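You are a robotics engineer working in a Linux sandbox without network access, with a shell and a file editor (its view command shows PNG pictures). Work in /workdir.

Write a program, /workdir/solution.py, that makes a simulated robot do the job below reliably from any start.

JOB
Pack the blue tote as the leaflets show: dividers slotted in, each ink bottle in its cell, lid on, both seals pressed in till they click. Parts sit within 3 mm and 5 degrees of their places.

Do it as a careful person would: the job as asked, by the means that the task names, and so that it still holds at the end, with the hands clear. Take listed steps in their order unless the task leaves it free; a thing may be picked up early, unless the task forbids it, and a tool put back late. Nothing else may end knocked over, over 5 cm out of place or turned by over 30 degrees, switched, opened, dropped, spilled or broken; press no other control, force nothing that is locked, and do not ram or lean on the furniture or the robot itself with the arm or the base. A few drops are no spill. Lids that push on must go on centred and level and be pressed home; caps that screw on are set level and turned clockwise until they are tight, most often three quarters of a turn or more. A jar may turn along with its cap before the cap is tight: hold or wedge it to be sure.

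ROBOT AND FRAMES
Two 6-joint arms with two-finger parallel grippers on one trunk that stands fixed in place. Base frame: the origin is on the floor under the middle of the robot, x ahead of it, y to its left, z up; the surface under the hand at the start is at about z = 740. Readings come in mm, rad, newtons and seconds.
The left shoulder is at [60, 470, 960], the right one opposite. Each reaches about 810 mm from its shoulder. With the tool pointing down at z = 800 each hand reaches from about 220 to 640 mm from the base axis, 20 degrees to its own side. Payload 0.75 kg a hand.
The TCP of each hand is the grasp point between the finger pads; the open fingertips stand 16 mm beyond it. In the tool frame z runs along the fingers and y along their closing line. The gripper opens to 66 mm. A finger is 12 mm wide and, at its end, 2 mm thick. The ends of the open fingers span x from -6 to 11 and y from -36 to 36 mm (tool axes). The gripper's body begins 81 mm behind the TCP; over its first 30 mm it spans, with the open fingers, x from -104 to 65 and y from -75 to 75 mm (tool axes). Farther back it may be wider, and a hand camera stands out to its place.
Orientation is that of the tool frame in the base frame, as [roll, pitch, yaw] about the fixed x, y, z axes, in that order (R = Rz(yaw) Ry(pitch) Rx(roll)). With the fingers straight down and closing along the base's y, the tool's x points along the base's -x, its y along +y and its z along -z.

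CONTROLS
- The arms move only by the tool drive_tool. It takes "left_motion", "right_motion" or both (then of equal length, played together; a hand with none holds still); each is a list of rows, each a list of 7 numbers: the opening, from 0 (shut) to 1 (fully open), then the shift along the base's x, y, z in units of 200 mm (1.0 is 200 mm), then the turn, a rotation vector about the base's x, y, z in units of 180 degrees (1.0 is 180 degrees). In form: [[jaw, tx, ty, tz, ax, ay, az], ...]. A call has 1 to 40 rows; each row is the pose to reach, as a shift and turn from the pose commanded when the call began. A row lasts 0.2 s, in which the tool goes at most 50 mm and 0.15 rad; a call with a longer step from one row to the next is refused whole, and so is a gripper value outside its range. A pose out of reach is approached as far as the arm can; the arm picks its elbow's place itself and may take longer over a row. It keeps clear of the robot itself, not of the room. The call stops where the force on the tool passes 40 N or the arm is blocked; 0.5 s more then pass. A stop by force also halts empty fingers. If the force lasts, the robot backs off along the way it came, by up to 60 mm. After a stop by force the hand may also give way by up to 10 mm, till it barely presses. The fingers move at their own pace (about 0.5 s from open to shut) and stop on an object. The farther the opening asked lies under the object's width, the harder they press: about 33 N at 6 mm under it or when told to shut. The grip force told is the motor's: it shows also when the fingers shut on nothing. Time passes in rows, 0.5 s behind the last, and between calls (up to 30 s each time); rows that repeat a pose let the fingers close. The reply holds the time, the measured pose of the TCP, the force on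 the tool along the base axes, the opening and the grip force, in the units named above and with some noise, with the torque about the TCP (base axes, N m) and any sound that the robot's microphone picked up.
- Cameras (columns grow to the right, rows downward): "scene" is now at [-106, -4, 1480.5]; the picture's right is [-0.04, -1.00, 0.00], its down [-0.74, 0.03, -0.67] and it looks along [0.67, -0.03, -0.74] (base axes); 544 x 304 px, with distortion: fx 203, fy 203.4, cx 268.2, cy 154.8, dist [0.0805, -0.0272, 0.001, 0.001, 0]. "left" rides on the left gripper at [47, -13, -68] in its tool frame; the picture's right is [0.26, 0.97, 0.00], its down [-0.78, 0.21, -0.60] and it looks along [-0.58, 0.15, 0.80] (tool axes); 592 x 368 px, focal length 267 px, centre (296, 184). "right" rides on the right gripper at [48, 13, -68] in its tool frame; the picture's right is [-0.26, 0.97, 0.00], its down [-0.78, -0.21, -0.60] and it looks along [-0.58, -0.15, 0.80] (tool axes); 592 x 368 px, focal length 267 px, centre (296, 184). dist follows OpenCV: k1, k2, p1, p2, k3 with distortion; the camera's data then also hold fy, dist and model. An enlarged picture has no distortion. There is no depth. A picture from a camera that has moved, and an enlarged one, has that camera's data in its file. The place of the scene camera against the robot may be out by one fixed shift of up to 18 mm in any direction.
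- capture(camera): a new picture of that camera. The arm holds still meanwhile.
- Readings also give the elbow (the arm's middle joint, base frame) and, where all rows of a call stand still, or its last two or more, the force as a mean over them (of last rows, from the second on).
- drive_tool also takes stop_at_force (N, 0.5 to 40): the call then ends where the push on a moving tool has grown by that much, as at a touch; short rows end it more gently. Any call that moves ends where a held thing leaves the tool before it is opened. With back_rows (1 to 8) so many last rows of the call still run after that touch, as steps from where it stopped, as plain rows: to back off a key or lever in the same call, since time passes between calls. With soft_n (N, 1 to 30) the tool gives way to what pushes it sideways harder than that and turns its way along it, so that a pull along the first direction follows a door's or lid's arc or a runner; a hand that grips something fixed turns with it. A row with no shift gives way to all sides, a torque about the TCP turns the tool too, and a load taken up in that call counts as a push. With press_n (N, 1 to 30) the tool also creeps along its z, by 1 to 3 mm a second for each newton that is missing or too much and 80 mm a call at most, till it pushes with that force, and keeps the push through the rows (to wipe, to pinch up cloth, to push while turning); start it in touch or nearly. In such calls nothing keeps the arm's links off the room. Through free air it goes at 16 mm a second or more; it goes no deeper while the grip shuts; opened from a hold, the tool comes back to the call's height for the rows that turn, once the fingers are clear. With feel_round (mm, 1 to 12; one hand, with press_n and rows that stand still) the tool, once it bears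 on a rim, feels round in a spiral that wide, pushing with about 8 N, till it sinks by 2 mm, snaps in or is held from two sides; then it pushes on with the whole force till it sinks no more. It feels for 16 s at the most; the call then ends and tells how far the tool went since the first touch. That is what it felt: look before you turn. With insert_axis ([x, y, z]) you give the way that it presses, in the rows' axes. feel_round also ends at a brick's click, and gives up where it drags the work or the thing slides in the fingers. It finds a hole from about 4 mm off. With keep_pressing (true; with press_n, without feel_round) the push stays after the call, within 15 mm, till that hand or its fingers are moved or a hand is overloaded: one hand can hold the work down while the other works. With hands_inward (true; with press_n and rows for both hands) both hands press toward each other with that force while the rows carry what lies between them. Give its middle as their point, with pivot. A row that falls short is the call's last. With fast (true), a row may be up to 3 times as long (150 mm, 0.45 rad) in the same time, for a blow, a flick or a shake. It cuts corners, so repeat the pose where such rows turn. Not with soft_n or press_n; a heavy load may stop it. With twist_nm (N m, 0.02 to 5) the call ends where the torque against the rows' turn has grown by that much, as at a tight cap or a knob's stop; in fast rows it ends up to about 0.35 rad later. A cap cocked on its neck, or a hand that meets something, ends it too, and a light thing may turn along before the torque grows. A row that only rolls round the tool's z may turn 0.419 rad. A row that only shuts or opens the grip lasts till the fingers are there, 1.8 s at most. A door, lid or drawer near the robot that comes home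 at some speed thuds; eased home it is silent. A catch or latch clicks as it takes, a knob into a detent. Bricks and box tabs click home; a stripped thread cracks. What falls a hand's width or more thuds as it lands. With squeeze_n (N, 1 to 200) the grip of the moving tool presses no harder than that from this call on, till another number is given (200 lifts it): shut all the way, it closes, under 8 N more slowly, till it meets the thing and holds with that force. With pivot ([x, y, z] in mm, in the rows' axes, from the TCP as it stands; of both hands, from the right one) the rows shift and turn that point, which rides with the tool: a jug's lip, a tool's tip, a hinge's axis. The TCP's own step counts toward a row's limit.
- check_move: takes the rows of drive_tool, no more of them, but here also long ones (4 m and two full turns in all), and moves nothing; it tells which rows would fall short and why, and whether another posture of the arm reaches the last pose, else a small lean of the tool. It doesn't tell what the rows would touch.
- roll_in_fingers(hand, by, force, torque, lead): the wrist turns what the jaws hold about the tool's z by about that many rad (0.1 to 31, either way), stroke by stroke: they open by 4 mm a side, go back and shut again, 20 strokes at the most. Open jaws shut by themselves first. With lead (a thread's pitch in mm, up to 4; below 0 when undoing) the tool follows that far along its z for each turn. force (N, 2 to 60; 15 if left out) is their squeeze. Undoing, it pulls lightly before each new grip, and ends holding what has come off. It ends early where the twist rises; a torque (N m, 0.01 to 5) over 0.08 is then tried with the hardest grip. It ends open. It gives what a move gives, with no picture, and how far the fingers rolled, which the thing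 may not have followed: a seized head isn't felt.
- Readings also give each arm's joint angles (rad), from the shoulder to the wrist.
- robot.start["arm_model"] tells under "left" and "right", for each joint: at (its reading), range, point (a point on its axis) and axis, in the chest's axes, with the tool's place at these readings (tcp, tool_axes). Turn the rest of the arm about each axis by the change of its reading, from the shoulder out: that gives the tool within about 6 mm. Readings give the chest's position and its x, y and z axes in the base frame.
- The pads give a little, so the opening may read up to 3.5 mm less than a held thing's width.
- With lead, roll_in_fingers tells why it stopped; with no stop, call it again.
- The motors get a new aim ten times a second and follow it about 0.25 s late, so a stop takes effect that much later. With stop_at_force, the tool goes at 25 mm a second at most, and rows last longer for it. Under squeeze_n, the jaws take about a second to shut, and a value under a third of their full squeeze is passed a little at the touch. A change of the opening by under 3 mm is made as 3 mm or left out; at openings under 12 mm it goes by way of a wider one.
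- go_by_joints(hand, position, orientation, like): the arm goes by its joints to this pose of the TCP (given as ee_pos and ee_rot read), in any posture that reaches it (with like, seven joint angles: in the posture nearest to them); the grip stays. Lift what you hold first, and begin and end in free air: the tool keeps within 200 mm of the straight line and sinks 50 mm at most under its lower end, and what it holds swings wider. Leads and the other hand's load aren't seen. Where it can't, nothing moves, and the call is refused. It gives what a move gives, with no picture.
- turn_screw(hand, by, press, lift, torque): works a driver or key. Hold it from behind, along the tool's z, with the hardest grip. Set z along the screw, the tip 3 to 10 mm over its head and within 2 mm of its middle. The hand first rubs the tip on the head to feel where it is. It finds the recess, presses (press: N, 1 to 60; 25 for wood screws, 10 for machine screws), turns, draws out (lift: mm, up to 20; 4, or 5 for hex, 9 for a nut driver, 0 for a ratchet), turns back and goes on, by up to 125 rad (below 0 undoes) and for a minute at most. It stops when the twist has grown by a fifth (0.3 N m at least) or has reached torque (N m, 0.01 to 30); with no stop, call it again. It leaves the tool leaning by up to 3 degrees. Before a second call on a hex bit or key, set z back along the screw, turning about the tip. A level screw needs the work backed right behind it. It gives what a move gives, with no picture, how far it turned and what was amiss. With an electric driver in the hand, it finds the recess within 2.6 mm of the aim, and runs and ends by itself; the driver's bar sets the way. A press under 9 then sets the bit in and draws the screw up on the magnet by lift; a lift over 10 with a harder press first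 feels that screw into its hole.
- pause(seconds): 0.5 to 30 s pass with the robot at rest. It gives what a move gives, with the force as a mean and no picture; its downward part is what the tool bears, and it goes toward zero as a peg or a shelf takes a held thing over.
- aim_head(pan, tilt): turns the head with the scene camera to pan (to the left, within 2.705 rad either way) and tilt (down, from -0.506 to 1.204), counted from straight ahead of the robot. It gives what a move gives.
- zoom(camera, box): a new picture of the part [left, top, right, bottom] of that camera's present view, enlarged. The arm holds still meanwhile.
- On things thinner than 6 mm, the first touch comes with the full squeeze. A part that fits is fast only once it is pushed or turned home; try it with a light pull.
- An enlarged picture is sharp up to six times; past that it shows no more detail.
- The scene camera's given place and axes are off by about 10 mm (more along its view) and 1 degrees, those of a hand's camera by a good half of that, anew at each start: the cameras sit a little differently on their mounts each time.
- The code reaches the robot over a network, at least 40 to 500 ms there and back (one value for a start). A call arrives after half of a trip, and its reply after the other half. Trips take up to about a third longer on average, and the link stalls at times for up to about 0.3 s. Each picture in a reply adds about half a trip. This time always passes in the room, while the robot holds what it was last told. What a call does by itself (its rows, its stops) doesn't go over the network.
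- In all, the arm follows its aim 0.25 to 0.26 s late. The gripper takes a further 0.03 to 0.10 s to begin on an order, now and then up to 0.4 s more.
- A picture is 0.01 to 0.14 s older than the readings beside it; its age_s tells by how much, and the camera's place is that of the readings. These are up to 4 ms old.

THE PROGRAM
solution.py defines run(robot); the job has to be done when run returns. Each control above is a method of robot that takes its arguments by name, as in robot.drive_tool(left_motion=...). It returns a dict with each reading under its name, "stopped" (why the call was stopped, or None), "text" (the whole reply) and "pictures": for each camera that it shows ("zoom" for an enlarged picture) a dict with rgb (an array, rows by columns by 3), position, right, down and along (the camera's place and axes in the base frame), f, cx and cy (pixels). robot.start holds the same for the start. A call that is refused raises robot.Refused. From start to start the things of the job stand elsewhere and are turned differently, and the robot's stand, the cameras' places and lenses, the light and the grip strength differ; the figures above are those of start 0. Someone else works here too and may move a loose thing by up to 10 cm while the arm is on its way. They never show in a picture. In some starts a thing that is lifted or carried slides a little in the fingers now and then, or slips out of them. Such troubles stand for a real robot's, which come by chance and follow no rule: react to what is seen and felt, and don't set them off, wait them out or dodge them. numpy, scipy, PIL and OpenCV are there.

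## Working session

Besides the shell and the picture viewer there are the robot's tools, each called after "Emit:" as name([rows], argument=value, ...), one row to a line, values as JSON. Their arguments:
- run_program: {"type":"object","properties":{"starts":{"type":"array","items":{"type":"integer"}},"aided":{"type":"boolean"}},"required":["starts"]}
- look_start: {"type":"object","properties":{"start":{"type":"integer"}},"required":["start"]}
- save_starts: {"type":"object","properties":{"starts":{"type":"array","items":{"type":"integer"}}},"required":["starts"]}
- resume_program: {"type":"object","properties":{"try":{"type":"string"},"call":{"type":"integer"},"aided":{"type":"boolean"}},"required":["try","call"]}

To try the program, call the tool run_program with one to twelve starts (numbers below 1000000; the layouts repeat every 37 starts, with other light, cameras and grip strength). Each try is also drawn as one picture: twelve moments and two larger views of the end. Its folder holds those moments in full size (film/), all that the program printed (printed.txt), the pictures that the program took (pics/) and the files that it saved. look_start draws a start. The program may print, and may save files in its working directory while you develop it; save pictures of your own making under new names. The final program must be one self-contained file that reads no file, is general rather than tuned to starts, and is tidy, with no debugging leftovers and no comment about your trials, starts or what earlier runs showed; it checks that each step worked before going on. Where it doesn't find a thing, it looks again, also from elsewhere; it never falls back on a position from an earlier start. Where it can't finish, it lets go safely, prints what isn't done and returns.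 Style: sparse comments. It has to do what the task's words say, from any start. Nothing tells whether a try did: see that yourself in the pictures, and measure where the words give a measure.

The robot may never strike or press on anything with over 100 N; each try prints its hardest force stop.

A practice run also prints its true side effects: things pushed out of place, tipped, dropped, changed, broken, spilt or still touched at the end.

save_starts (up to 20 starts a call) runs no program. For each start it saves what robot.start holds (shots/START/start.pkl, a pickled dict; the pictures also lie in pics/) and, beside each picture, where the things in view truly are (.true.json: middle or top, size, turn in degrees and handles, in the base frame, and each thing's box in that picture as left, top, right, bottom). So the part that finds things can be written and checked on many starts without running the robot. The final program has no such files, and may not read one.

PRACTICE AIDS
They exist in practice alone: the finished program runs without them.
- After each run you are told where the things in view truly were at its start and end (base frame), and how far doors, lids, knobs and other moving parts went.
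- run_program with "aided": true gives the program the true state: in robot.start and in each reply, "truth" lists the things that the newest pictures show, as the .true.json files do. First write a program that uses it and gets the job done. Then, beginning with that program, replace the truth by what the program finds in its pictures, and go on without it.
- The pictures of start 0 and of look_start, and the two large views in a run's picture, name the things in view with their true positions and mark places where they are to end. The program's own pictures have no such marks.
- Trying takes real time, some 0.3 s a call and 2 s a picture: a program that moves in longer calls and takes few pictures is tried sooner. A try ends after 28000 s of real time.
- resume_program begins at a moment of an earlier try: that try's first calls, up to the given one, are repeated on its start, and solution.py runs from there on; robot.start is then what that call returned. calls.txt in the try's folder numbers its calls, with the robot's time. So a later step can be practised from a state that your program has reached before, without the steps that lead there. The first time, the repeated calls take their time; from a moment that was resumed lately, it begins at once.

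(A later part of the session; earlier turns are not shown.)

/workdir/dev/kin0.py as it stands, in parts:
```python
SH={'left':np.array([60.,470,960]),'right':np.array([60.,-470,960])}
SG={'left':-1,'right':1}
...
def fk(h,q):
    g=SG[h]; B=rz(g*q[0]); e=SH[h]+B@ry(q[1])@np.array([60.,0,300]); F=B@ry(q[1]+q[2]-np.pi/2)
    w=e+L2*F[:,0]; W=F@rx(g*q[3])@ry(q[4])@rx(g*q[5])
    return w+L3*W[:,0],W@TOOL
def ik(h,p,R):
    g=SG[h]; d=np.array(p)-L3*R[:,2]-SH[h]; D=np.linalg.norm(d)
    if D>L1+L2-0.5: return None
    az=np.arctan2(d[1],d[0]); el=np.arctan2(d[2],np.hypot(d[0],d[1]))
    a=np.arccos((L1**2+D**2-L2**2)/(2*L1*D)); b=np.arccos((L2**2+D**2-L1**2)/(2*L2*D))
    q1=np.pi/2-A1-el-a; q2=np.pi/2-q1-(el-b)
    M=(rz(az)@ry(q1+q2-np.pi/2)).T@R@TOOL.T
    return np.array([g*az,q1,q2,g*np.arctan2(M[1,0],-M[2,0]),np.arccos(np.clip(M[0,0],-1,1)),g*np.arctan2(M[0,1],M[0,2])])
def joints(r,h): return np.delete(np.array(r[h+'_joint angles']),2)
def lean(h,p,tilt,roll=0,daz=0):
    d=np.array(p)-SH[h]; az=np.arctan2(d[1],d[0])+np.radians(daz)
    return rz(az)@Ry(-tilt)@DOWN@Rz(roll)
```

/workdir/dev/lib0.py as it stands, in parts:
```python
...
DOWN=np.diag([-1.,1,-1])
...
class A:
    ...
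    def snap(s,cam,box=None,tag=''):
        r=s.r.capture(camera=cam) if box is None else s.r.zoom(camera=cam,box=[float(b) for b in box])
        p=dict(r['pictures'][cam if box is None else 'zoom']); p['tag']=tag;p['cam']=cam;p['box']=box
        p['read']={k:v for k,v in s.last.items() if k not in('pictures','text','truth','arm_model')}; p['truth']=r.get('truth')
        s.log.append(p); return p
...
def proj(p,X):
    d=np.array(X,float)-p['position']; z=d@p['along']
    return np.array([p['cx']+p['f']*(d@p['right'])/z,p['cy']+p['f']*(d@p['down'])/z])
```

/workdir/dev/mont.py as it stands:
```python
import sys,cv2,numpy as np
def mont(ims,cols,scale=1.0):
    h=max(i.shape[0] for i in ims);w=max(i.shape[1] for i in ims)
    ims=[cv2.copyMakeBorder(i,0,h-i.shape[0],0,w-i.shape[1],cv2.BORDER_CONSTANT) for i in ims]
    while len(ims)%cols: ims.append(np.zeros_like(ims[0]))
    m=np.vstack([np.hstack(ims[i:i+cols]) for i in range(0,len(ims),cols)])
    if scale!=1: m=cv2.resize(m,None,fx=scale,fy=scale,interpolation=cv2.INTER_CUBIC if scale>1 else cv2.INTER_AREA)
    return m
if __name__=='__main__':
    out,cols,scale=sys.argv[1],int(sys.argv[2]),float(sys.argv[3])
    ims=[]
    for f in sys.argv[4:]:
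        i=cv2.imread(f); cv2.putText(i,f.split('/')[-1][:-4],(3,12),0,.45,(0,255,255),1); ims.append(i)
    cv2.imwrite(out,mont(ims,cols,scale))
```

```bash
cd /workdir; cat runs/007_start1/printed.txt | cut -c1-150
```

```text
goj        t3.8 dp [-1.8 -0.6 -5.4] dq [ 0.1 10.   0.7  2.4  6.6  3.1] F [-1.0, 0.4, 3.0]
pause      t5.6 dp [-1.9 -0.7 -5.8] dq [0.4 9.8 2.4 1.5 5.1 1.7] F [-1.4, 0.0, 3.1]
pause      t8.5 dp [-2.1 -0.7 -6.3] dq [ 0.7 11.   1.9  1.5  6.3  1.9] F [-1.8, -0.4, 2.0]
pause      t13.3 dp [-2.  -1.  -7.1] dq [ 0.  12.1  2.8  1.5  5.4  1.3] F [-2.2, -0.5, 1.6]
pause      t22.1 dp [-2.4 -1.1 -8. ] dq [ 0.3 12.9  4.5  1.5  4.9  1.6] F [-2.7, -0.7, 2.0]
pause      t39.0 dp [-2.4 -1.3 -9.5] dq [-0.  15.2  5.6  1.6  3.5  0.2] F [-1.1, -0.6, 1.0]
[20, 0, 0] t40.2 dp [-4.9 -1.9 -9.3] dq [ 2.6  6.7 18.7 -1.2  0.9  0.6] F [-10.4, -6.1, -1.7]
pause      t41.6 dp [-4.6 -1.7 -9.2] dq [ 2.6  8.  16.1 -1.2  2.2  0.6] F [-9.0, -5.5, 0.0]
pause      t43.4 dp [-4.4 -1.7 -9.2] dq [ 2.4  8.6 15.  -1.2  2.7  0.3] F [-8.3, -4.7, -0.8]
pause      t46.2 dp [-4.1 -1.8 -9.1] dq [ 1.9  9.3 13.4 -1.2  3.5 -0.2] F [-7.3, -5.0, -0.5]
pause      t51.0 dp [-3.7 -1.8 -9.2] dq [ 1.   9.2 14.1  0.1  1.  -0.4] F [-5.2, -3.3, 0.3]
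pause      t59.8 dp [-2.8 -1.8 -9.5] dq [ 0.  12.3  9.7  0.1  2.3 -1.3] F [-4.2, -1.4, 1.3]
[-20, 0, 0] t61.1 dp [ -1.5  -2.9 -17.2] dq [-3.8 32.7  1.6  2.   6.  -7.6] F [11.4, 7.0, -0.9]
pause      t62.4 dp [ -1.8  -3.1 -17.3] dq [-3.8 32.9  1.5  2.   7.9 -7.6] F [12.1, 6.8, -0.7]
pause      t64.3 dp [ -2.   -3.1 -17.2] dq [-3.5 32.2  2.3  2.   7.7 -7.4] F [11.3, 6.6, -1.4]
pause      t67.1 dp [ -2.2  -3.1 -17.2] dq [-3.3 30.2  5.8  2.   4.3 -7.2] F [9.5, 5.8, 0.3]
pause      t71.9 dp [ -2.5  -3.  -16.7] dq [-2.8 29.1  6.1  2.   5.2 -6.7] F [8.4, 5.9, -0.1]
pause      t80.7 dp [ -3.1  -3.1 -15.6] dq [-2.3 24.7  9.8  2.   3.8 -6.1] F [4.7, 3.5, -0.8]
[0, 20, 0] t82.0 dp [-4.4 -4.  -9.7] dq [-2.3  4.3 24.2  3.  -2.3 -7.3] F [-10.2, -7.9, -1.2]
pause      t83.3 dp [-3.9 -3.7 -9.9] dq [-2.4  6.7 20.9  3.  -1.4 -7.4] F [-7.0, -7.1, -1.9]
pause      t85.1 dp [-3.8 -3.7 -9.8] dq [-2.5  6.9 20.2  3.  -0.8 -7.5] F [-7.7, -5.8, -0.7]
pause      t88.0 dp [-3.7 -3.4 -9.7] dq [-1.7  7.8 18.2  1.9  0.2 -6.4] F [-5.6, -5.0, -0.2]
pause      t92.9 dp [-3.6 -3.1 -9.7] dq [-1.4  8.8 16.6  1.9  0.9 -6.1] F [-5.1, -4.5, -0.4]
pause      t101.7 dp [-3.5 -2.8 -9.8] dq [-1.   9.8 15.1  1.8  1.3 -5.7] F [-3.3, -2.1, 0.7]
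[0, -20, 0] t103.0 dp [ -2.3   1.5 -18.4] dq [  5.7  41.9 -10.1  -1.9  10.5   4.9] F [10.9, 8.1, -1.0]
pause      t104.3 dp [ -2.8   1.  -18.7] dq [ 5.4 39.6 -5.2 -1.9  7.9  4.7] F [11.7, 7.7, -0.2]
pause      t106.1 dp [ -2.9   0.9 -18.5] dq [ 5.4 38.9 -4.8 -1.9  8.1  4.6] F [9.2, 8.2, -1.2]
pause      t108.9 dp [ -3.    0.7 -18.3] dq [ 4.7 36.6 -1.4 -0.6  5.   3.6] F [9.4, 7.2, -1.1]
pause      t113.7 dp [ -3.2   0.5 -17.7] dq [ 4.6 35.1 -0.8 -0.6  6.   3.5] F [7.9, 5.5, -1.8]
pause      t122.5 dp [ -3.    0.2 -16.9] dq [ 3.9 32.9  0.2 -0.6  5.1  2.8] F [4.4, 4.3, -0.4]
[0, 0, 20] t123.8 dp [ -4.8  -1.3 -21.9] dq [ 3.5 34.2 14.6 -0.7  1.4  2.4] F [-0.5, 0.4, -5.4]
pause      t125.2 dp [ -4.6  -1.2 -20.7] dq [ 3.5 32.7 13.2 -0.7  2.4  2.4] F [-0.9, 0.8, -4.4]
pause      t127.0 dp [ -4.3  -1.1 -20.2] dq [ 3.3 32.7 11.5 -0.7  3.1  2.2] F [1.3, 0.3, -5.2]
pause      t129.8 dp [ -3.9  -0.9 -19.4] dq [ 2.7 32.3  9.5  0.5  3.5  1.3] F [1.8, 1.7, -4.0]
pause      t134.7 dp [ -3.5  -1.  -18.1] dq [ 2.2 31.6  6.3  0.4  6.4  0.8] F [2.0, 2.5, -2.6]
pause      t143.5 dp [ -2.8  -1.1 -16.4] dq [ 1.2 29.4  4.4  0.4  6.5 -0.2] F [1.8, 2.0, -1.2]
[0, 0, -20] t144.7 dp [-1.4 -0.1 -7.2] dq [ 1.2 15.1 -1.9  0.6  6.1 -0.3] F [3.1, 0.6, 3.0]
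pause      t146.0 dp [-1.5 -0.1 -7.5] dq [ 1.3 15.1 -0.8  0.6  5.  -0.2] F [2.1, 1.4, 3.3]
pause      t147.8 dp [-1.8  0.  -7.7] dq [ 1.8 14.5  0.7  0.6  4.   0.3] F [2.4, -0.1, 3.7]
pause      t150.7 dp [-2.  -0.2 -8.1] dq [ 2.1 15.3  0.7 -0.5  5.2  0.9] F [0.0, 0.4, 2.1]
pause      t155.5 dp [-2.2 -0.7 -8.8] dq [ 1.5 15.   3.6 -0.4  3.7  0.3] F [1.3, 1.1, 2.0]
pause      t164.3 dp [-2.5 -0.7 -9.5] dq [ 1.4 16.1  4.   0.6  4.1 -0. ] F [0.2, 0.4, 1.1]
real 137.6509976387024
[20, 0, 0] t165.5 dp [ -5.2  -0.3 -12.5] dq [ 5.2 13.1 18.4 -0.5 -3.2  3.9] F [-10.5, -6.2, -1.0]
  dither   t171.2 dp [ -2.5  -1.1 -13.1] dq [ 0.9 19.8  8.8 -0.1 -1.3  0.6] F [0.9, 0.7, -1.0]
[-20, 0, 0] t172.4 dp [ -1.2  -2.5 -18.9] dq [-3.4 34.5  4.3  1.9 -0.6 -5.3] F [12.4, 7.2, -0.5]
  dither   t178.1 dp [ -1.9  -1.4 -12.1] dq [ 0.1 18.7  8.6 -0.6 -3.  -0. ] F [0.2, 0.3, -0.3]
[0, 20, 0] t179.3 dp [ -2.8  -3.5 -10.5] dq [-3.2  8.  20.9  2.7 -6.6 -5.2] F [-9.7, -6.9, -1.6]
  dither   t184.9 dp [ -2.   -0.4 -13.4] dq [ 2.3 22.7  5.1 -1.7 -1.5 -0.4] F [6.3, 4.6, 1.8]
[0, -20, 0] t186.2 dp [ -3.4  -0.9 -18.6] dq [ 4.  31.   9.3 -4.3 -2.  10.9] F [10.6, 8.3, -0.7]
  dither   t191.8 dp [ -3.2  -1.8 -12.8] dq [ 0.8 18.2 11.6 -0.5 -0.5 -2.3] F [-2.1, -1.8, -1.7]
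[0, 0, 20] t193.0 dp [ -4.6  -3.2 -22.3] dq [ 0.1 30.4 22.5 -0.3 -3.6 -3.1] F [1.0, 0.3, -4.2]
  dither   t198.7 dp [ -2.5  -3.4 -16.8] dq [-2.6 27.9  8.1 -0.2  7.2 -3.9] F [-2.1, -1.7, -3.1]
[0, 0, -20] t199.9 dp [-2.3 -2.8 -8.8] dq [-2.2 13.2  6.5  0.6  6.6 -3.7] F [4.2, 4.5, 1.2]
  dither   t205.7 dp [ -1.6  -0.7 -10.9] dq [ 0.5 20.   2.3  0.5  2.   1. ] F [3.3, 2.4, 1.5]
[20, 0, 0] t206.9 dp [ -5.   -0.1 -11.4] dq [ 5.2  8.7 22.4 -0.4 -8.9  7. ] F [-10.0, -6.8, -0.6]
  dither   t212.6 dp [ -2.5  -0.9 -10.7] dq [ 1.6 16.1  7.2 -1.   1.   0.5] F [-3.1, -1.4, 0.7]
[-20, 0, 0] t213.8 dp [ -0.5  -2.5 -19.1] dq [-4.3 38.2 -1.4  2.   3.4 -8.1] F [11.7, 7.6, -0.9]
  dither   t219.5 dp [ -3.5  -1.3 -17.3] dq [ 1.2 28.7  8.8  1.6  0.8  1.5] F [1.9, 1.9, -1.1]
[0, 20, 0] t220.7 dp [ -3.3  -5.1 -10.5] dq [-6.   5.8 24.4  5.1 -4.1 -8.6] F [-10.2, -7.0, -1.2]
  dither   t226.3 dp [ -2.5  -2.4 -13.2] dq [ 0.6 17.4 13.7 -3.9 -3.6  1.4] F [5.4, 4.5, 1.4]
[0, -20, 0] t227.6 dp [ -3.   -0.5 -17.6] dq [ 3.3 32.1  4.  -1.9  2.1  4.5] F [11.9, 7.8, -0.9]
  dither   t233.2 dp [ -4.1  -1.3 -16.9] dq [ 1.9 28.   8.6  1.5  3.7  2.2] F [3.3, 2.0, -2.3]
[0, 0, 20] t234.5 dp [ -5.5  -2.5 -22.4] dq [ 1.5 29.9 23.6  1.6 -3.2  1.9] F [0.1, 0.7, -5.5]
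  dither   t240.1 dp [ -1.8  -1.6 -10.6] dq [-1.2 17.1  6.   1.7  3.2 -0.9] F [-5.2, -4.3, -1.6]
[0, 0, -20] t241.3 dp [-1.3 -1.1 -3.7] dq [-1.   6.9  0.2  1.7  7.2 -0.7] F [1.2, 1.6, 3.4]
  dither   t247.0 dp [ -3.3  -1.5 -11.6] dq [ 0.6 15.3 12.5  1.7 -1.5 -1.2] F [-5.0, -4.1, -0.5]
real 204.33940410614014
[1.5 0.  0. ] t248.0 dp [-4.4 -1.2 -9.7] dq [ 2.4 11.  13.3  1.5  2.   0.6] F [-10.5, -6.2, -1.5]
[1.5 0.  0. ] t249.1 dp [-4.7 -0.7 -9.8] dq [ 3.6 11.1 13.3  1.4  1.8  1.8] F [-10.4, -6.8, -1.8]
[1.5 0.  0. ] t250.2 dp [ -5.   -0.2 -10.7] dq [ 4.7 11.9 14.9  1.3 -0.6  3. ] F [-9.4, -6.3, -1.8]
[1.5 0.  0. ] t251.2 dp [ -4.9  -0.9 -10.5] dq [ 3.5 10.5 16.6  1.2 -0.8  3.8] F [-11.1, -6.9, -0.8]
[1.5 0.  0. ] t252.2 dp [-5.3 -0.5 -9.9] dq [ 4.6  9.6 16.1  1.1  0.6  5. ] F [-10.0, -7.4, -2.3]
[1.5 0.  0. ] t253.2 dp [-5.4  0.1 -9.3] dq [ 5.7  9.9 13.4  1.   2.9  6.1] F [-10.7, -6.4, -1.3]
[1.5 0.  0. ] t254.3 dp [ -5.7   0.5 -10. ] dq [ 6.7 11.8 12.4  0.9  4.   7.1] F [-11.0, -5.0, -1.2]
[1.5 0.  0. ] t255.4 dp [-6.4  0.1 -9.4] dq [ 6.8  8.2 16.4  0.8  3.6  7.2] F [-10.8, -6.2, -1.7]
[-1.5  0.   0. ] t256.4 dp [ -4.7   0.3 -10.3] dq [ 5.2 14.7  8.5  0.9  5.1  5.7] F [-6.8, -4.9, -1.0]
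[-1.5  0.   0. ] t257.4 dp [ -3.1   0.3 -10.3] dq [ 3.4 19.7 -0.   1.1  8.6  3.8] F [-1.4, 0.1, 0.6]
[-1.5  0.   0. ] t258.5 dp [ -1.3   0.4 -10.3] dq [ 1.6 24.  -7.3  1.3  9.5  1.9] F [3.9, 1.6, 1.3]
[-1.5  0.   0. ] t259.5 dp [ -1.   -0.6 -12.9] dq [-0.4 28.7 -6.4  1.4  9.1 -0.1] F [8.4, 4.4, 0.4]
[-1.5  0.   0. ] t260.6 dp [ -1.4  -1.9 -16. ] dq [-2.1 32.5 -2.5  1.5  8.3 -1.8] F [10.6, 7.1, 0.8]
[-1.5  0.   0. ] t261.6 dp [ -0.8  -2.1 -17. ] dq [-3.1 36.2 -5.5  1.6  9.5 -2.9] F [11.3, 7.5, -0.5]
[-1.5  0.   0. ] t262.6 dp [ -0.7  -3.1 -18.6] dq [-5.3 37.4 -1.8  2.8  6.8 -5.4] F [12.4, 7.7, -0.3]
[-1.5  0.   0. ] t263.7 dp [ -0.7  -3.  -19. ] dq [-4.8 37.9 -1.3  1.9  5.6 -6.7] F [12.0, 7.9, -0.9]
[0.  1.5 0. ] t264.7 dp [ -1.4  -3.7 -18.9] dq [-5.2 34.3  4.5  2.1  3.5 -7.1] F [7.8, 3.7, -2.9]
[0.  1.5 0. ] t265.8 dp [ -2.6  -4.4 -18.7] dq [-5.  30.5 10.3  2.2  3.6 -6.9] F [-0.5, -2.0, -3.5]
[0.  1.5 0. ] t266.8 dp [ -2.8  -5.4 -18.2] dq [-6.4 27.3 13.9  2.4  3.1 -8.4] F [-2.7, -2.8, -3.8]
[0.  1.5 0. ] t267.9 dp [ -3.4  -5.  -17.1] dq [-5.1 23.8 16.   2.4  2.4 -7. ] F [-3.1, -2.7, -3.4]
[0.  1.5 0. ] t268.9 dp [ -2.3  -5.5 -15.3] dq [-7.2 20.1 16.4  2.6 -0.2 -9.1] F [-5.7, -4.2, -3.6]
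[0.  1.5 0. ] t269.9 dp [ -2.8  -5.4 -14.4] dq [-6.4 17.2 18.2  2.6 -0.1 -8.4] F [-5.8, -4.9, -3.0]
[0.  1.5 0. ] t270.9 dp [ -3.5  -5.  -13.4] dq [-4.9 13.6 21.   2.6 -1.3 -6.9] F [-4.5, -5.1, -1.2]
[0.  1.5 0. ] t272.0 dp [ -3.3  -5.2 -12.2] dq [-5.5  9.7 23.6  2.7 -4.1 -7.5] F [-7.8, -6.3, -0.8]
[ 0.  -1.5  0. ] t273.0 dp [ -2.9  -3.3 -11.4] dq [-2.9 14.4 12.9  2.4  1.9 -4.8] F [-2.5, -1.9, 0.0]
[ 0.  -1.5  0. ] t274.0 dp [ -2.8  -1.7 -11.4] dq [-0.4 17.4  7.8  2.2  3.  -2.2] F [0.9, 1.3, 1.3]
[ 0.  -1.5  0. ] t275.0 dp [ -2.8  -0.2 -11.4] dq [ 2.9 20.7  2.3 -0.2  5.3  1.7] F [0.4, 0.2, 0.9]
[ 0.  -1.5  0. ] t276.0 dp [ -2.8   1.3 -11.5] dq [ 5.4 24.7 -4.2 -0.4  8.8  4.2] F [5.2, 4.4, 1.6]
[ 0.  -1.5  0. ] t277.1 dp [ -3.8   1.8 -13.6] dq [ 6.9 27.4 -1.7  0.6  7.6  5.5] F [7.1, 7.6, -0.2]
[ 0.  -1.5  0. ] t278.1 dp [ -3.9   2.2 -14.5] dq [ 8.1 30.2 -3.4 -0.6  8.5  7. ] F [8.2, 6.9, 0.4]
[ 0.  -1.5  0. ] t279.2 dp [ -3.5   2.  -15.9] dq [ 7.1 32.8 -3.1  0.2  6.5  5.7] F [9.5, 7.8, -0.1]
[ 0.  -1.5  0. ] t280.2 dp [ -3.9   2.3 -17.3] dq [ 8.  34.9 -1.9  0.1  5.2  6.7] F [9.9, 7.6, 0.0]
[0.  0.  1.5] t281.2 dp [ -3.8   1.6 -19.1] dq [ 6.8 36.6  1.3  0.2  2.3  5.4] F [9.2, 7.6, -2.3]
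[0.  0.  1.5] t282.3 dp [ -4.    1.1 -20. ] dq [ 6.6 37.   3.7 -0.9  1.6  5.5] F [7.6, 6.5, -2.4]
[0.  0.  1.5] t283.3 dp [ -4.4   0.6 -20.3] dq [ 6.2 34.9  8.4 -0.8 -1.   5.2] F [7.4, 5.5, -3.3]
[0.  0.  1.5] t284.5 dp [ -5.1  -0.1 -21.8] dq [ 5.8 36.  11.5 -0.6 -0.2  4.7] F [2.6, 3.3, -4.3]
[0.  0.  1.5] t285.5 dp [ -5.4  -0.5 -22.9] dq [ 5.5 35.7 15.7 -0.6 -3.1  4.4] F [2.6, 3.0, -3.4]
[0.  0.  1.5] t286.6 dp [ -5.6  -0.9 -22.2] dq [ 5.1 36.3 12.2 -0.8  3.8  4. ] F [-0.1, 1.5, -4.9]
[0.  0.  1.5] t287.6 dp [ -5.5  -0.9 -23.1] dq [ 5.  37.1 13.9 -0.7  1.3  3.9] F [-0.5, 0.2, -3.9]
[0.  0.  1.5] t288.7 dp [ -5.7  -0.8 -23.3] dq [ 5.4 36.6 15.4 -0.8  0.3  4.3] F [1.1, 1.3, -4.8]
[ 0.   0.  -1.5] t289.7 dp [ -5.5  -0.7 -21.4] dq [ 5.3 36.1  9.8 -0.8  6.4  4.2] F [3.0, 2.3, -3.9]
[ 0.   0.  -1.5] t290.7 dp [ -4.5  -0.3 -19.2] dq [ 4.9 34.7  4.8 -0.8  7.8  3.8] F [7.6, 5.9, -1.0]
[ 0.   0.  -1.5] t291.8 dp [ -4.4  -0.3 -17.6] dq [ 4.7 32.4  3.3 -0.8  9.6  3.6] F [5.9, 5.2, -1.4]
[ 0.   0.  -1.5] t292.9 dp [ -3.2   0.5 -16.1] dq [ 4.2 31.5 -0.2  0.5  6.9  2.8] F [7.9, 6.8, 0.1]
[ 0.   0.  -1.5] t293.9 dp [ -2.7   0.5 -14.5] dq [ 4.1 29.  -1.1 -0.8  6.4  3. ] F [8.0, 6.1, 0.3]
[ 0.   0.  -1.5] t295.0 dp [ -3.1   0.1 -15. ] dq [ 3.9 29.   0.5 -0.8  6.8  2.8] F [10.1, 7.5, 0.6]
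[ 0.   0.  -1.5] t296.0 dp [ -3.2   0.  -13.9] dq [ 3.5 26.9  0.2  0.3  8.1  2.1] F [8.5, 6.0, -0.5]
[ 0.   0.  -1.5] t297.0 dp [ -3.2   0.  -12.8] dq [ 3.4 24.7  0.4  0.5  8.2  2. ] F [6.2, 5.1, -0.1]
real 249.0170967578888
```

```bash
cd /workdir; cat > dev/j0.py <<'E'
class J(A):
    def __init__(s,robot):
        super().__init__(robot); s.q={}; s.jl=[]
    def sync(s,h,q):
        p,R=fk(h,q); s.last=s.r.go_by_joints(hand=h,position=list(p),orientation=list(Rot.from_matrix(R).as_euler('xyz')),like=list(np.insert(q,2,0))); s.q[h]=np.array(q)
    def jmove(s,h,q,hold=0):
        q0=s.q[h]; p0,R0=fk(h,q0); n=1
        while True:
            P=[fk(h,q0+(q-q0)*i/n) for i in range(n+1)]
            if all(np.linalg.norm(a[0]-b[0])<45 and Rot.from_matrix(a[1].T@b[1]).magnitude()<.14 for a,b in zip(P,P[1:])): break
            n+=1
        rows=[[s.jaw[h]]+list((p-p0)/200)+list(Rot.from_matrix(R@R0.T).as_rotvec()/np.pi) for p,R in P[1:]]
        rows+=[rows[-1]]*hold
        s.last=s.r.drive_tool(**{h+'_motion':rows})
        if s.last['stopped']: print('STOP',s.last['stopped'])
        s.q[h]=np.array(q); s.jl.append((h,q0,np.array(q),joints(s.last,h),s.last[h+'_ft_force'],s.last[h+'_wrist_torque'],s.last[h+'_ee_pos'],s.last[h+'_ee_rot']))
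    def save(s): super().save(); pickle.dump(s.jl,open('jl.pkl','wb'))
def view(h,X,dist,tilt,roll,daz=0,ang=18):
    R=lean(h,X,tilt,roll,daz); cam=np.array([48,13*SG[h],-68.])
    d=np.array([-np.sin(np.radians(ang)),-0.08*SG[h],np.cos(np.radians(ang))]); d/=np.linalg.norm(d)
    p=np.array(X)-R@(cam+dist*d); return ik(h,p,R),p
def box(p,X,r):
    u,v=proj(p,X); return [u-r*1.6,v-r,u+r*1.6,v+r]
def clip(b,W,H):
    b=np.array(b,float); b[[0,2]]+=max(0,-b[0])-max(0,b[2]-W); b[[1,3]]+=max(0,-b[1])-max(0,b[3]-H); return b
E
cat dev/lib0.py dev/kin0.py dev/j0.py - > solution.py <<'E'
def run(robot):
    a=J(robot); T={}
    for t in robot.start['truth']: T.setdefault(t['name'],[]).append(t)
    home={h:ik(h,[300,-480*SG[h],1050],DOWN) for h in SH}
    for h in SH: a.sync(h,home[h])
    sc=a.snap('scene')
    tote=np.array(T['blue tote'][0]['centre'])
    for X in [tote+[0,d,20] for d in(-80,80)]+[np.array(T['long divider'][0]['centre'])+[-35,d,0] for d in(-70,70)]:
        a.snap('scene',box(sc,X,13),'scene')
    rng=np.random.default_rng(1)
    for h in ('right','left'):
        k=0
        while k<16:
            q,p=view(h,tote+[0,0,40],rng.uniform(200,400),rng.uniform(-15,45),rng.uniform(-130,130) if k%2 else rng.uniform(-50,50),rng.uniform(-50,50),rng.uniform(10,25))
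            if q is None or q[2]<.45 or p[2]<920 or q[4]<.4 or q[4]>2.1 or abs(q[5])>2.6 or fk(h,q)[1][2,2]>-0.6: continue
            if abs(q[5]-a.q[h][5])>2: continue
            a.jmove(h,q); a.snap(h,None,'tote'); k+=1
        if h=='right':
            for name,dist,r in (('grey tote lid',330,0),('orange seal',170,40),('short divider',260,0)):
              for t in T[name][:2]:
                for tilt,roll in ((0,0),(30,0)):
                    X=np.array(t['centre']); q,p=view(h,X,dist+(30 if tilt else 0),tilt,roll)
                    if q is None or p[2]<830: continue
                    qm,_=view(h,X,dist+150,tilt,roll)
                    if qm is not None and r: a.jmove(h,qm)
                    a.jmove(h,q); w=a.snap(h,None,name)
                    if r: a.snap(h,clip(box(w,X,r),592,368),name); a.jmove(h,qm if qm is not None else q)
        a.jmove(h,home[h])
        for j in (1,0.6,0.3,0):
            a.jaw[h]=j; a.jmove(h,home[h],hold=3); a.snap(h,None,'fing'); a.snap(h,[148,80,444,264],'fingz')
        a.jaw[h]=1
    a.save()
E
```

```text
(no output)
```

Emit:
run_program(starts=[1,3,6], aided=true)

```text
start 1: the program ran to its end; ended at 168 s after 127 calls; force stops 0; side effects: none; picture: runs/008_start1/film.png
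truly, at the start (base frame, mm): blue tote middle [540.0, -50.0, 783.0], turned -90.0 degrees; long divider middle [420.0, 31.0, 774.0], turned -93.0 degrees; short divider middle [388.0, 111.0, 774.0], turned -93.0 degrees; short divider middle [380.0, -45.0, 774.0], turned -93.0 degrees; short divider middle [352.0, 113.0, 774.0], turned -93.0 degrees; red ink bottle middle [519.0, 309.0, 776.0], turned 166.0 degrees; black ink bottle middle [495.0, 202.0, 776.0], turned -90.0 degrees; yellow ink bottle middle [660.0, 37.0, 776.0], turned 164.0 degrees; green ink bottle middle [426.0, 300.0, 776.0], turned -40.0 degrees; green ink bottle middle [332.0, 411.0, 776.0], turned 168.0 degrees; yellow ink bottle middle [338.0, 240.0, 776.0], turned -126.0 degrees; black ink bottle middle [608.0, 293.0, 776.0], turned 151.0 degrees; red ink bottle middle [570.0, 184.0, 776.0], turned -83.0 degrees; grey tote lid middle [467.0, -401.0, 757.0], turned 3.0 degrees; orange seal middle [347.0, -148.0, 749.0], turned -8.0 degrees; orange seal middle [575.0, -263.0, 749.0], turned 80.0 degrees
truly, at the end (base frame, mm): blue tote middle [540.0, -50.0, 783.0], turned -90.0 degrees; long divider middle [420.0, 31.0, 774.0], turned -93.0 degrees; short divider middle [388.0, 111.0, 774.0], turned -93.0 degrees; short divider middle [380.0, -45.0, 774.0], turned -93.0 degrees; short divider middle [352.0, 113.0, 774.0], turned -93.0 degrees; red ink bottle middle [519.0, 309.0, 776.0], turned 166.0 degrees; black ink bottle middle [495.0, 202.0, 776.0], turned -90.0 degrees; yellow ink bottle middle [660.0, 37.0, 776.0], turned 164.0 degrees; green ink bottle middle [426.0, 300.0, 776.0], turned -40.0 degrees; green ink bottle middle [332.0, 411.0, 776.0], turned 168.0 degrees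; yellow ink bottle middle [338.0, 240.0, 776.0], turned -126.0 degrees; black ink bottle middle [608.0, 293.0, 776.0], turned 151.0 degrees; red ink bottle middle [570.0, 184.0, 776.0], turned -83.0 degrees; grey tote lid middle [467.0, -401.0, 757.0], turned 3.0 degrees; orange seal middle [347.0, -148.0, 749.0], turned -8.0 degrees; orange seal middle [575.0, -263.0, 749.0], turned 80.0 degrees

start 3: the program ran to its end; ended at 131 s after 127 calls; force stops 0; side effects: none; picture: runs/008_start3/film.png
truly, at the start (base frame, mm): blue tote middle [483.0, 61.0, 783.0], turned -93.0 degrees; long divider middle [354.0, 44.0, 774.0], turned -93.0 degrees; short divider middle [322.0, 124.0, 774.0], turned -93.0 degrees; short divider middle [315.0, -32.0, 774.0], turned -93.0 degrees; short divider middle [286.0, 126.0, 774.0], turned -93.0 degrees; red ink bottle middle [303.0, 257.0, 776.0], turned -96.0 degrees; black ink bottle middle [445.0, 382.0, 776.0], turned -103.0 degrees; yellow ink bottle middle [632.0, 202.0, 776.0], turned 176.0 degrees; green ink bottle middle [318.0, 463.0, 776.0], turned 171.0 degrees; green ink bottle middle [476.0, 493.0, 776.0], turned 122.0 degrees; yellow ink bottle middle [537.0, 272.0, 776.0], turned 96.0 degrees; black ink bottle middle [574.0, 351.0, 776.0], turned -75.0 degrees; red ink bottle middle [565.0, 503.0, 776.0], turned -18.0 degrees; grey tote lid middle [449.0, -331.0, 757.0], turned 2.0 degrees; orange seal middle [513.0, -147.0, 749.0], turned -47.0 degrees; orange seal middle [435.0, -190.0, 749.0], turned 122.0 degrees
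truly, at the end (base frame, mm): blue tote middle [483.0, 61.0, 783.0], turned -93.0 degrees; long divider middle [354.0, 44.0, 774.0], turned -93.0 degrees; short divider middle [322.0, 124.0, 774.0], turned -93.0 degrees; short divider middle [315.0, -32.0, 774.0], turned -93.0 degrees; short divider middle [286.0, 126.0, 774.0], turned -93.0 degrees; red ink bottle middle [303.0, 257.0, 776.0], turned -96.0 degrees; black ink bottle middle [445.0, 382.0, 776.0], turned -103.0 degrees; yellow ink bottle middle [632.0, 202.0, 776.0], turned 176.0 degrees; green ink bottle middle [318.0, 463.0, 776.0], turned 171.0 degrees; green ink bottle middle [476.0, 493.0, 776.0], turned 122.0 degrees; yellow ink bottle middle [537.0, 272.0, 776.0], turned 96.0 degrees; black ink bottle middle [574.0, 351.0, 776.0], turned -75.0 degrees; red ink bottle middle [565.0, 503.0, 776.0], turned -18.0 degrees; grey tote lid middle [449.0, -331.0, 757.0], turned 2.0 degrees; orange seal middle [513.0, -147.0, 749.0], turned -47.0 degrees; orange seal middle [435.0, -190.0, 749.0], turned 122.0 degrees

start 6: the program ran to its end; ended at 176 s after 129 calls; force stops 0; side effects: none; picture: runs/008_start6/film.png
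truly, at the start (base frame, mm): blue tote middle [528.0, -9.0, 783.0], turned 91.0 degrees; long divider middle [355.0, -8.0, 774.0], turned -92.0 degrees; short divider middle [322.0, 72.0, 774.0], turned -92.0 degrees; short divider middle [315.0, -84.0, 774.0], turned -92.0 degrees; short divider middle [286.0, 73.0, 774.0], turned -92.0 degrees; red ink bottle middle [592.0, 208.0, 776.0], turned -50.0 degrees; black ink bottle middle [421.0, 236.0, 776.0], turned 96.0 degrees; yellow ink bottle middle [510.0, 196.0, 776.0], turned -90.0 degrees; green ink bottle middle [597.0, 303.0, 776.0], turned -153.0 degrees; green ink bottle middle [595.0, 400.0, 776.0], turned 83.0 degrees; yellow ink bottle middle [503.0, 443.0, 776.0], turned -77.0 degrees; black ink bottle middle [340.0, 218.0, 776.0], turned -90.0 degrees; red ink bottle middle [366.0, 316.0, 776.0], turned -66.0 degrees; grey tote lid middle [445.0, -360.0, 757.0], turned 177.0 degrees; orange seal middle [430.0, -249.0, 749.0], turned 25.0 degrees; orange seal middle [517.0, -226.0, 749.0], turned -173.0 degrees
truly, at the end (base frame, mm): blue tote middle [528.0, -9.0, 783.0], turned 91.0 degrees; long divider middle [355.0, -8.0, 774.0], turned -92.0 degrees; short divider middle [322.0, 72.0, 774.0], turned -92.0 degrees; short divider middle [315.0, -84.0, 774.0], turned -92.0 degrees; short divider middle [286.0, 73.0, 774.0], turned -92.0 degrees; red ink bottle middle [592.0, 208.0, 776.0], turned -50.0 degrees; black ink bottle middle [421.0, 236.0, 776.0], turned 96.0 degrees; yellow ink bottle middle [510.0, 196.0, 776.0], turned -90.0 degrees; green ink bottle middle [597.0, 303.0, 776.0], turned -153.0 degrees; green ink bottle middle [595.0, 400.0, 776.0], turned 83.0 degrees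; yellow ink bottle middle [503.0, 443.0, 776.0], turned -77.0 degrees; black ink bottle middle [340.0, 218.0, 776.0], turned -90.0 degrees; red ink bottle middle [366.0, 316.0, 776.0], turned -66.0 degrees; grey tote lid middle [445.0, -360.0, 757.0], turned 177.0 degrees; orange seal middle [430.0, -249.0, 749.0], turned 25.0 degrees; orange seal middle [517.0, -226.0, 749.0], turned -173.0 degrees
```

```bash
cd /workdir; ls -d runs/*; tail -n 2 runs/*/calls.txt | tail -12
```

```text
runs/002_start1
runs/004_start1
runs/005_start1
runs/006_start1
runs/007_start1
runs/008_start1
runs/008_start3
runs/008_start6

==> runs/008_start1/calls.txt <==
126 167.6 s capture
127 168.0 s zoom

==> runs/008_start3/calls.txt <==
126 131.2 s capture
127 131.4 s zoom

==> runs/008_start6/calls.txt <==
128 175.5 s capture
129 176.0 s zoom
```

```bash
cd /workdir; cat > dev/showlog.py <<'E'
import sys,pickle,cv2,numpy as np
sys.path.insert(0,'dev')
from mont import mont
L=pickle.load(open(sys.argv[1],'rb')); cols=int(sys.argv[2]); sc=float(sys.argv[3])
if len(sys.argv)==4: print([(i,p['tag'][:6],p['cam'][0]) for i,p in enumerate(L)]); sys.exit()
ims=[]
for i in map(int,sys.argv[4:]):
    im=L[i]['rgb'][:,:,::-1].copy(); cv2.putText(im,str(i),(3,12),0,.45,(0,255,255),1); ims.append(im)
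cv2.imwrite('dev/m.png',mont(ims,cols,sc))
E
python3 dev/showlog.py runs/008_start1/log.pkl 1 1; python3 dev/showlog.py runs/008_start1/log.pkl 2 1.6 1 2 3 4
```

```text
[(0, '', 's'), (1, 'scene', 's'), (2, 'scene', 's'), (3, 'scene', 's'), (4, 'scene', 's'), (5, 'tote', 'r'), (6, 'tote', 'r'), (7, 'tote', 'r'), (8, 'tote', 'r'), (9, 'tote', 'r'), (10, 'tote', 'r'), (11, 'tote', 'r'), (12, 'tote', 'r'), (13, 'tote', 'r'), (14, 'tote', 'r'), (15, 'tote', 'r'), (16, 'tote', 'r'), (17, 'tote', 'r'), (18, 'tote', 'r'), (19, 'tote', 'r'), (20, 'tote', 'r'), (21, 'grey t', 'r'), (22, 'grey t', 'r'), (23, 'orange', 'r'), (24, 'orange', 'r'), (25, 'orange', 'r'), (26, 'orange', 'r'), (27, 'orange', 'r'), (28, 'orange', 'r'), (29, 'orange', 'r'), (30, 'orange', 'r'), (31, 'short ', 'r'), (32, 'short ', 'r'), (33, 'short ', 'r'), (34, 'fing', 'r'), (35, 'fingz', 'r'), (36, 'fing', 'r'), (37, 'fingz', 'r'), (38, 'fing', 'r'), (39, 'fingz', 'r'), (40, 'fing', 'r'), (41, 'fingz', 'r'), (42, 'tote', 'l'), (43, 'tote', 'l'), (44, 'tote', 'l'), (45, 'tote', 'l'), (46, 'tote', 'l'), (47, 'tote', 'l'), (48, 'tote', 'l'), (49, 'tote', 'l'), (50, 'tote', 'l'), (51, 'tote', 'l'), (52, 'tote', 'l'), (53, 'tote', 'l'), (54, 'tote', 'l'), (55, 'tote', 'l'), (56, 'tote', 'l'), (57, 'tote', 'l'), (58, 'fing', 'l'), (59, 'fingz', 'l'), (60, 'fing', 'l'), (61, 'fingz', 'l'), (62, 'fing', 'l'), (63, 'fingz', 'l'), (64, 'fing', 'l'), (65, 'fingz', 'l')]
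```

View /workdir/dev/m.png

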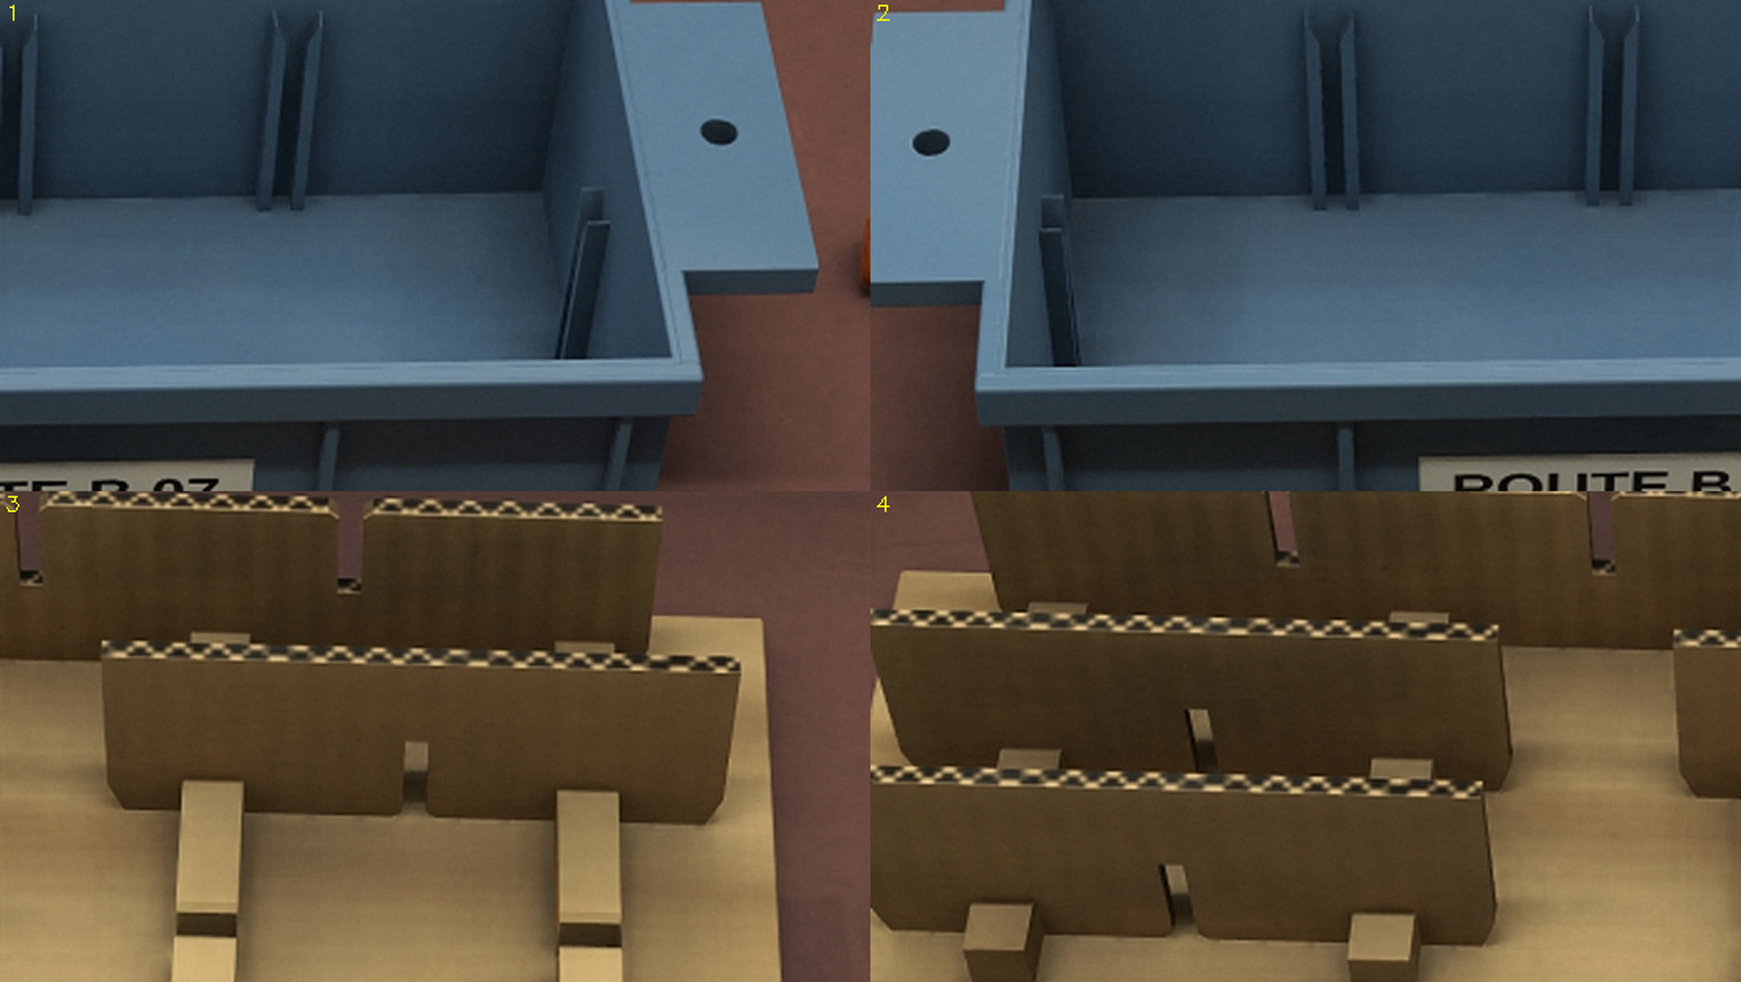

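```bash
cd /workdir; python3 dev/showlog.py runs/008_start1/log.pkl 3 1 5 6 7 8 21 22 23 24 26 31 35 39
```

```text
(no output)
```

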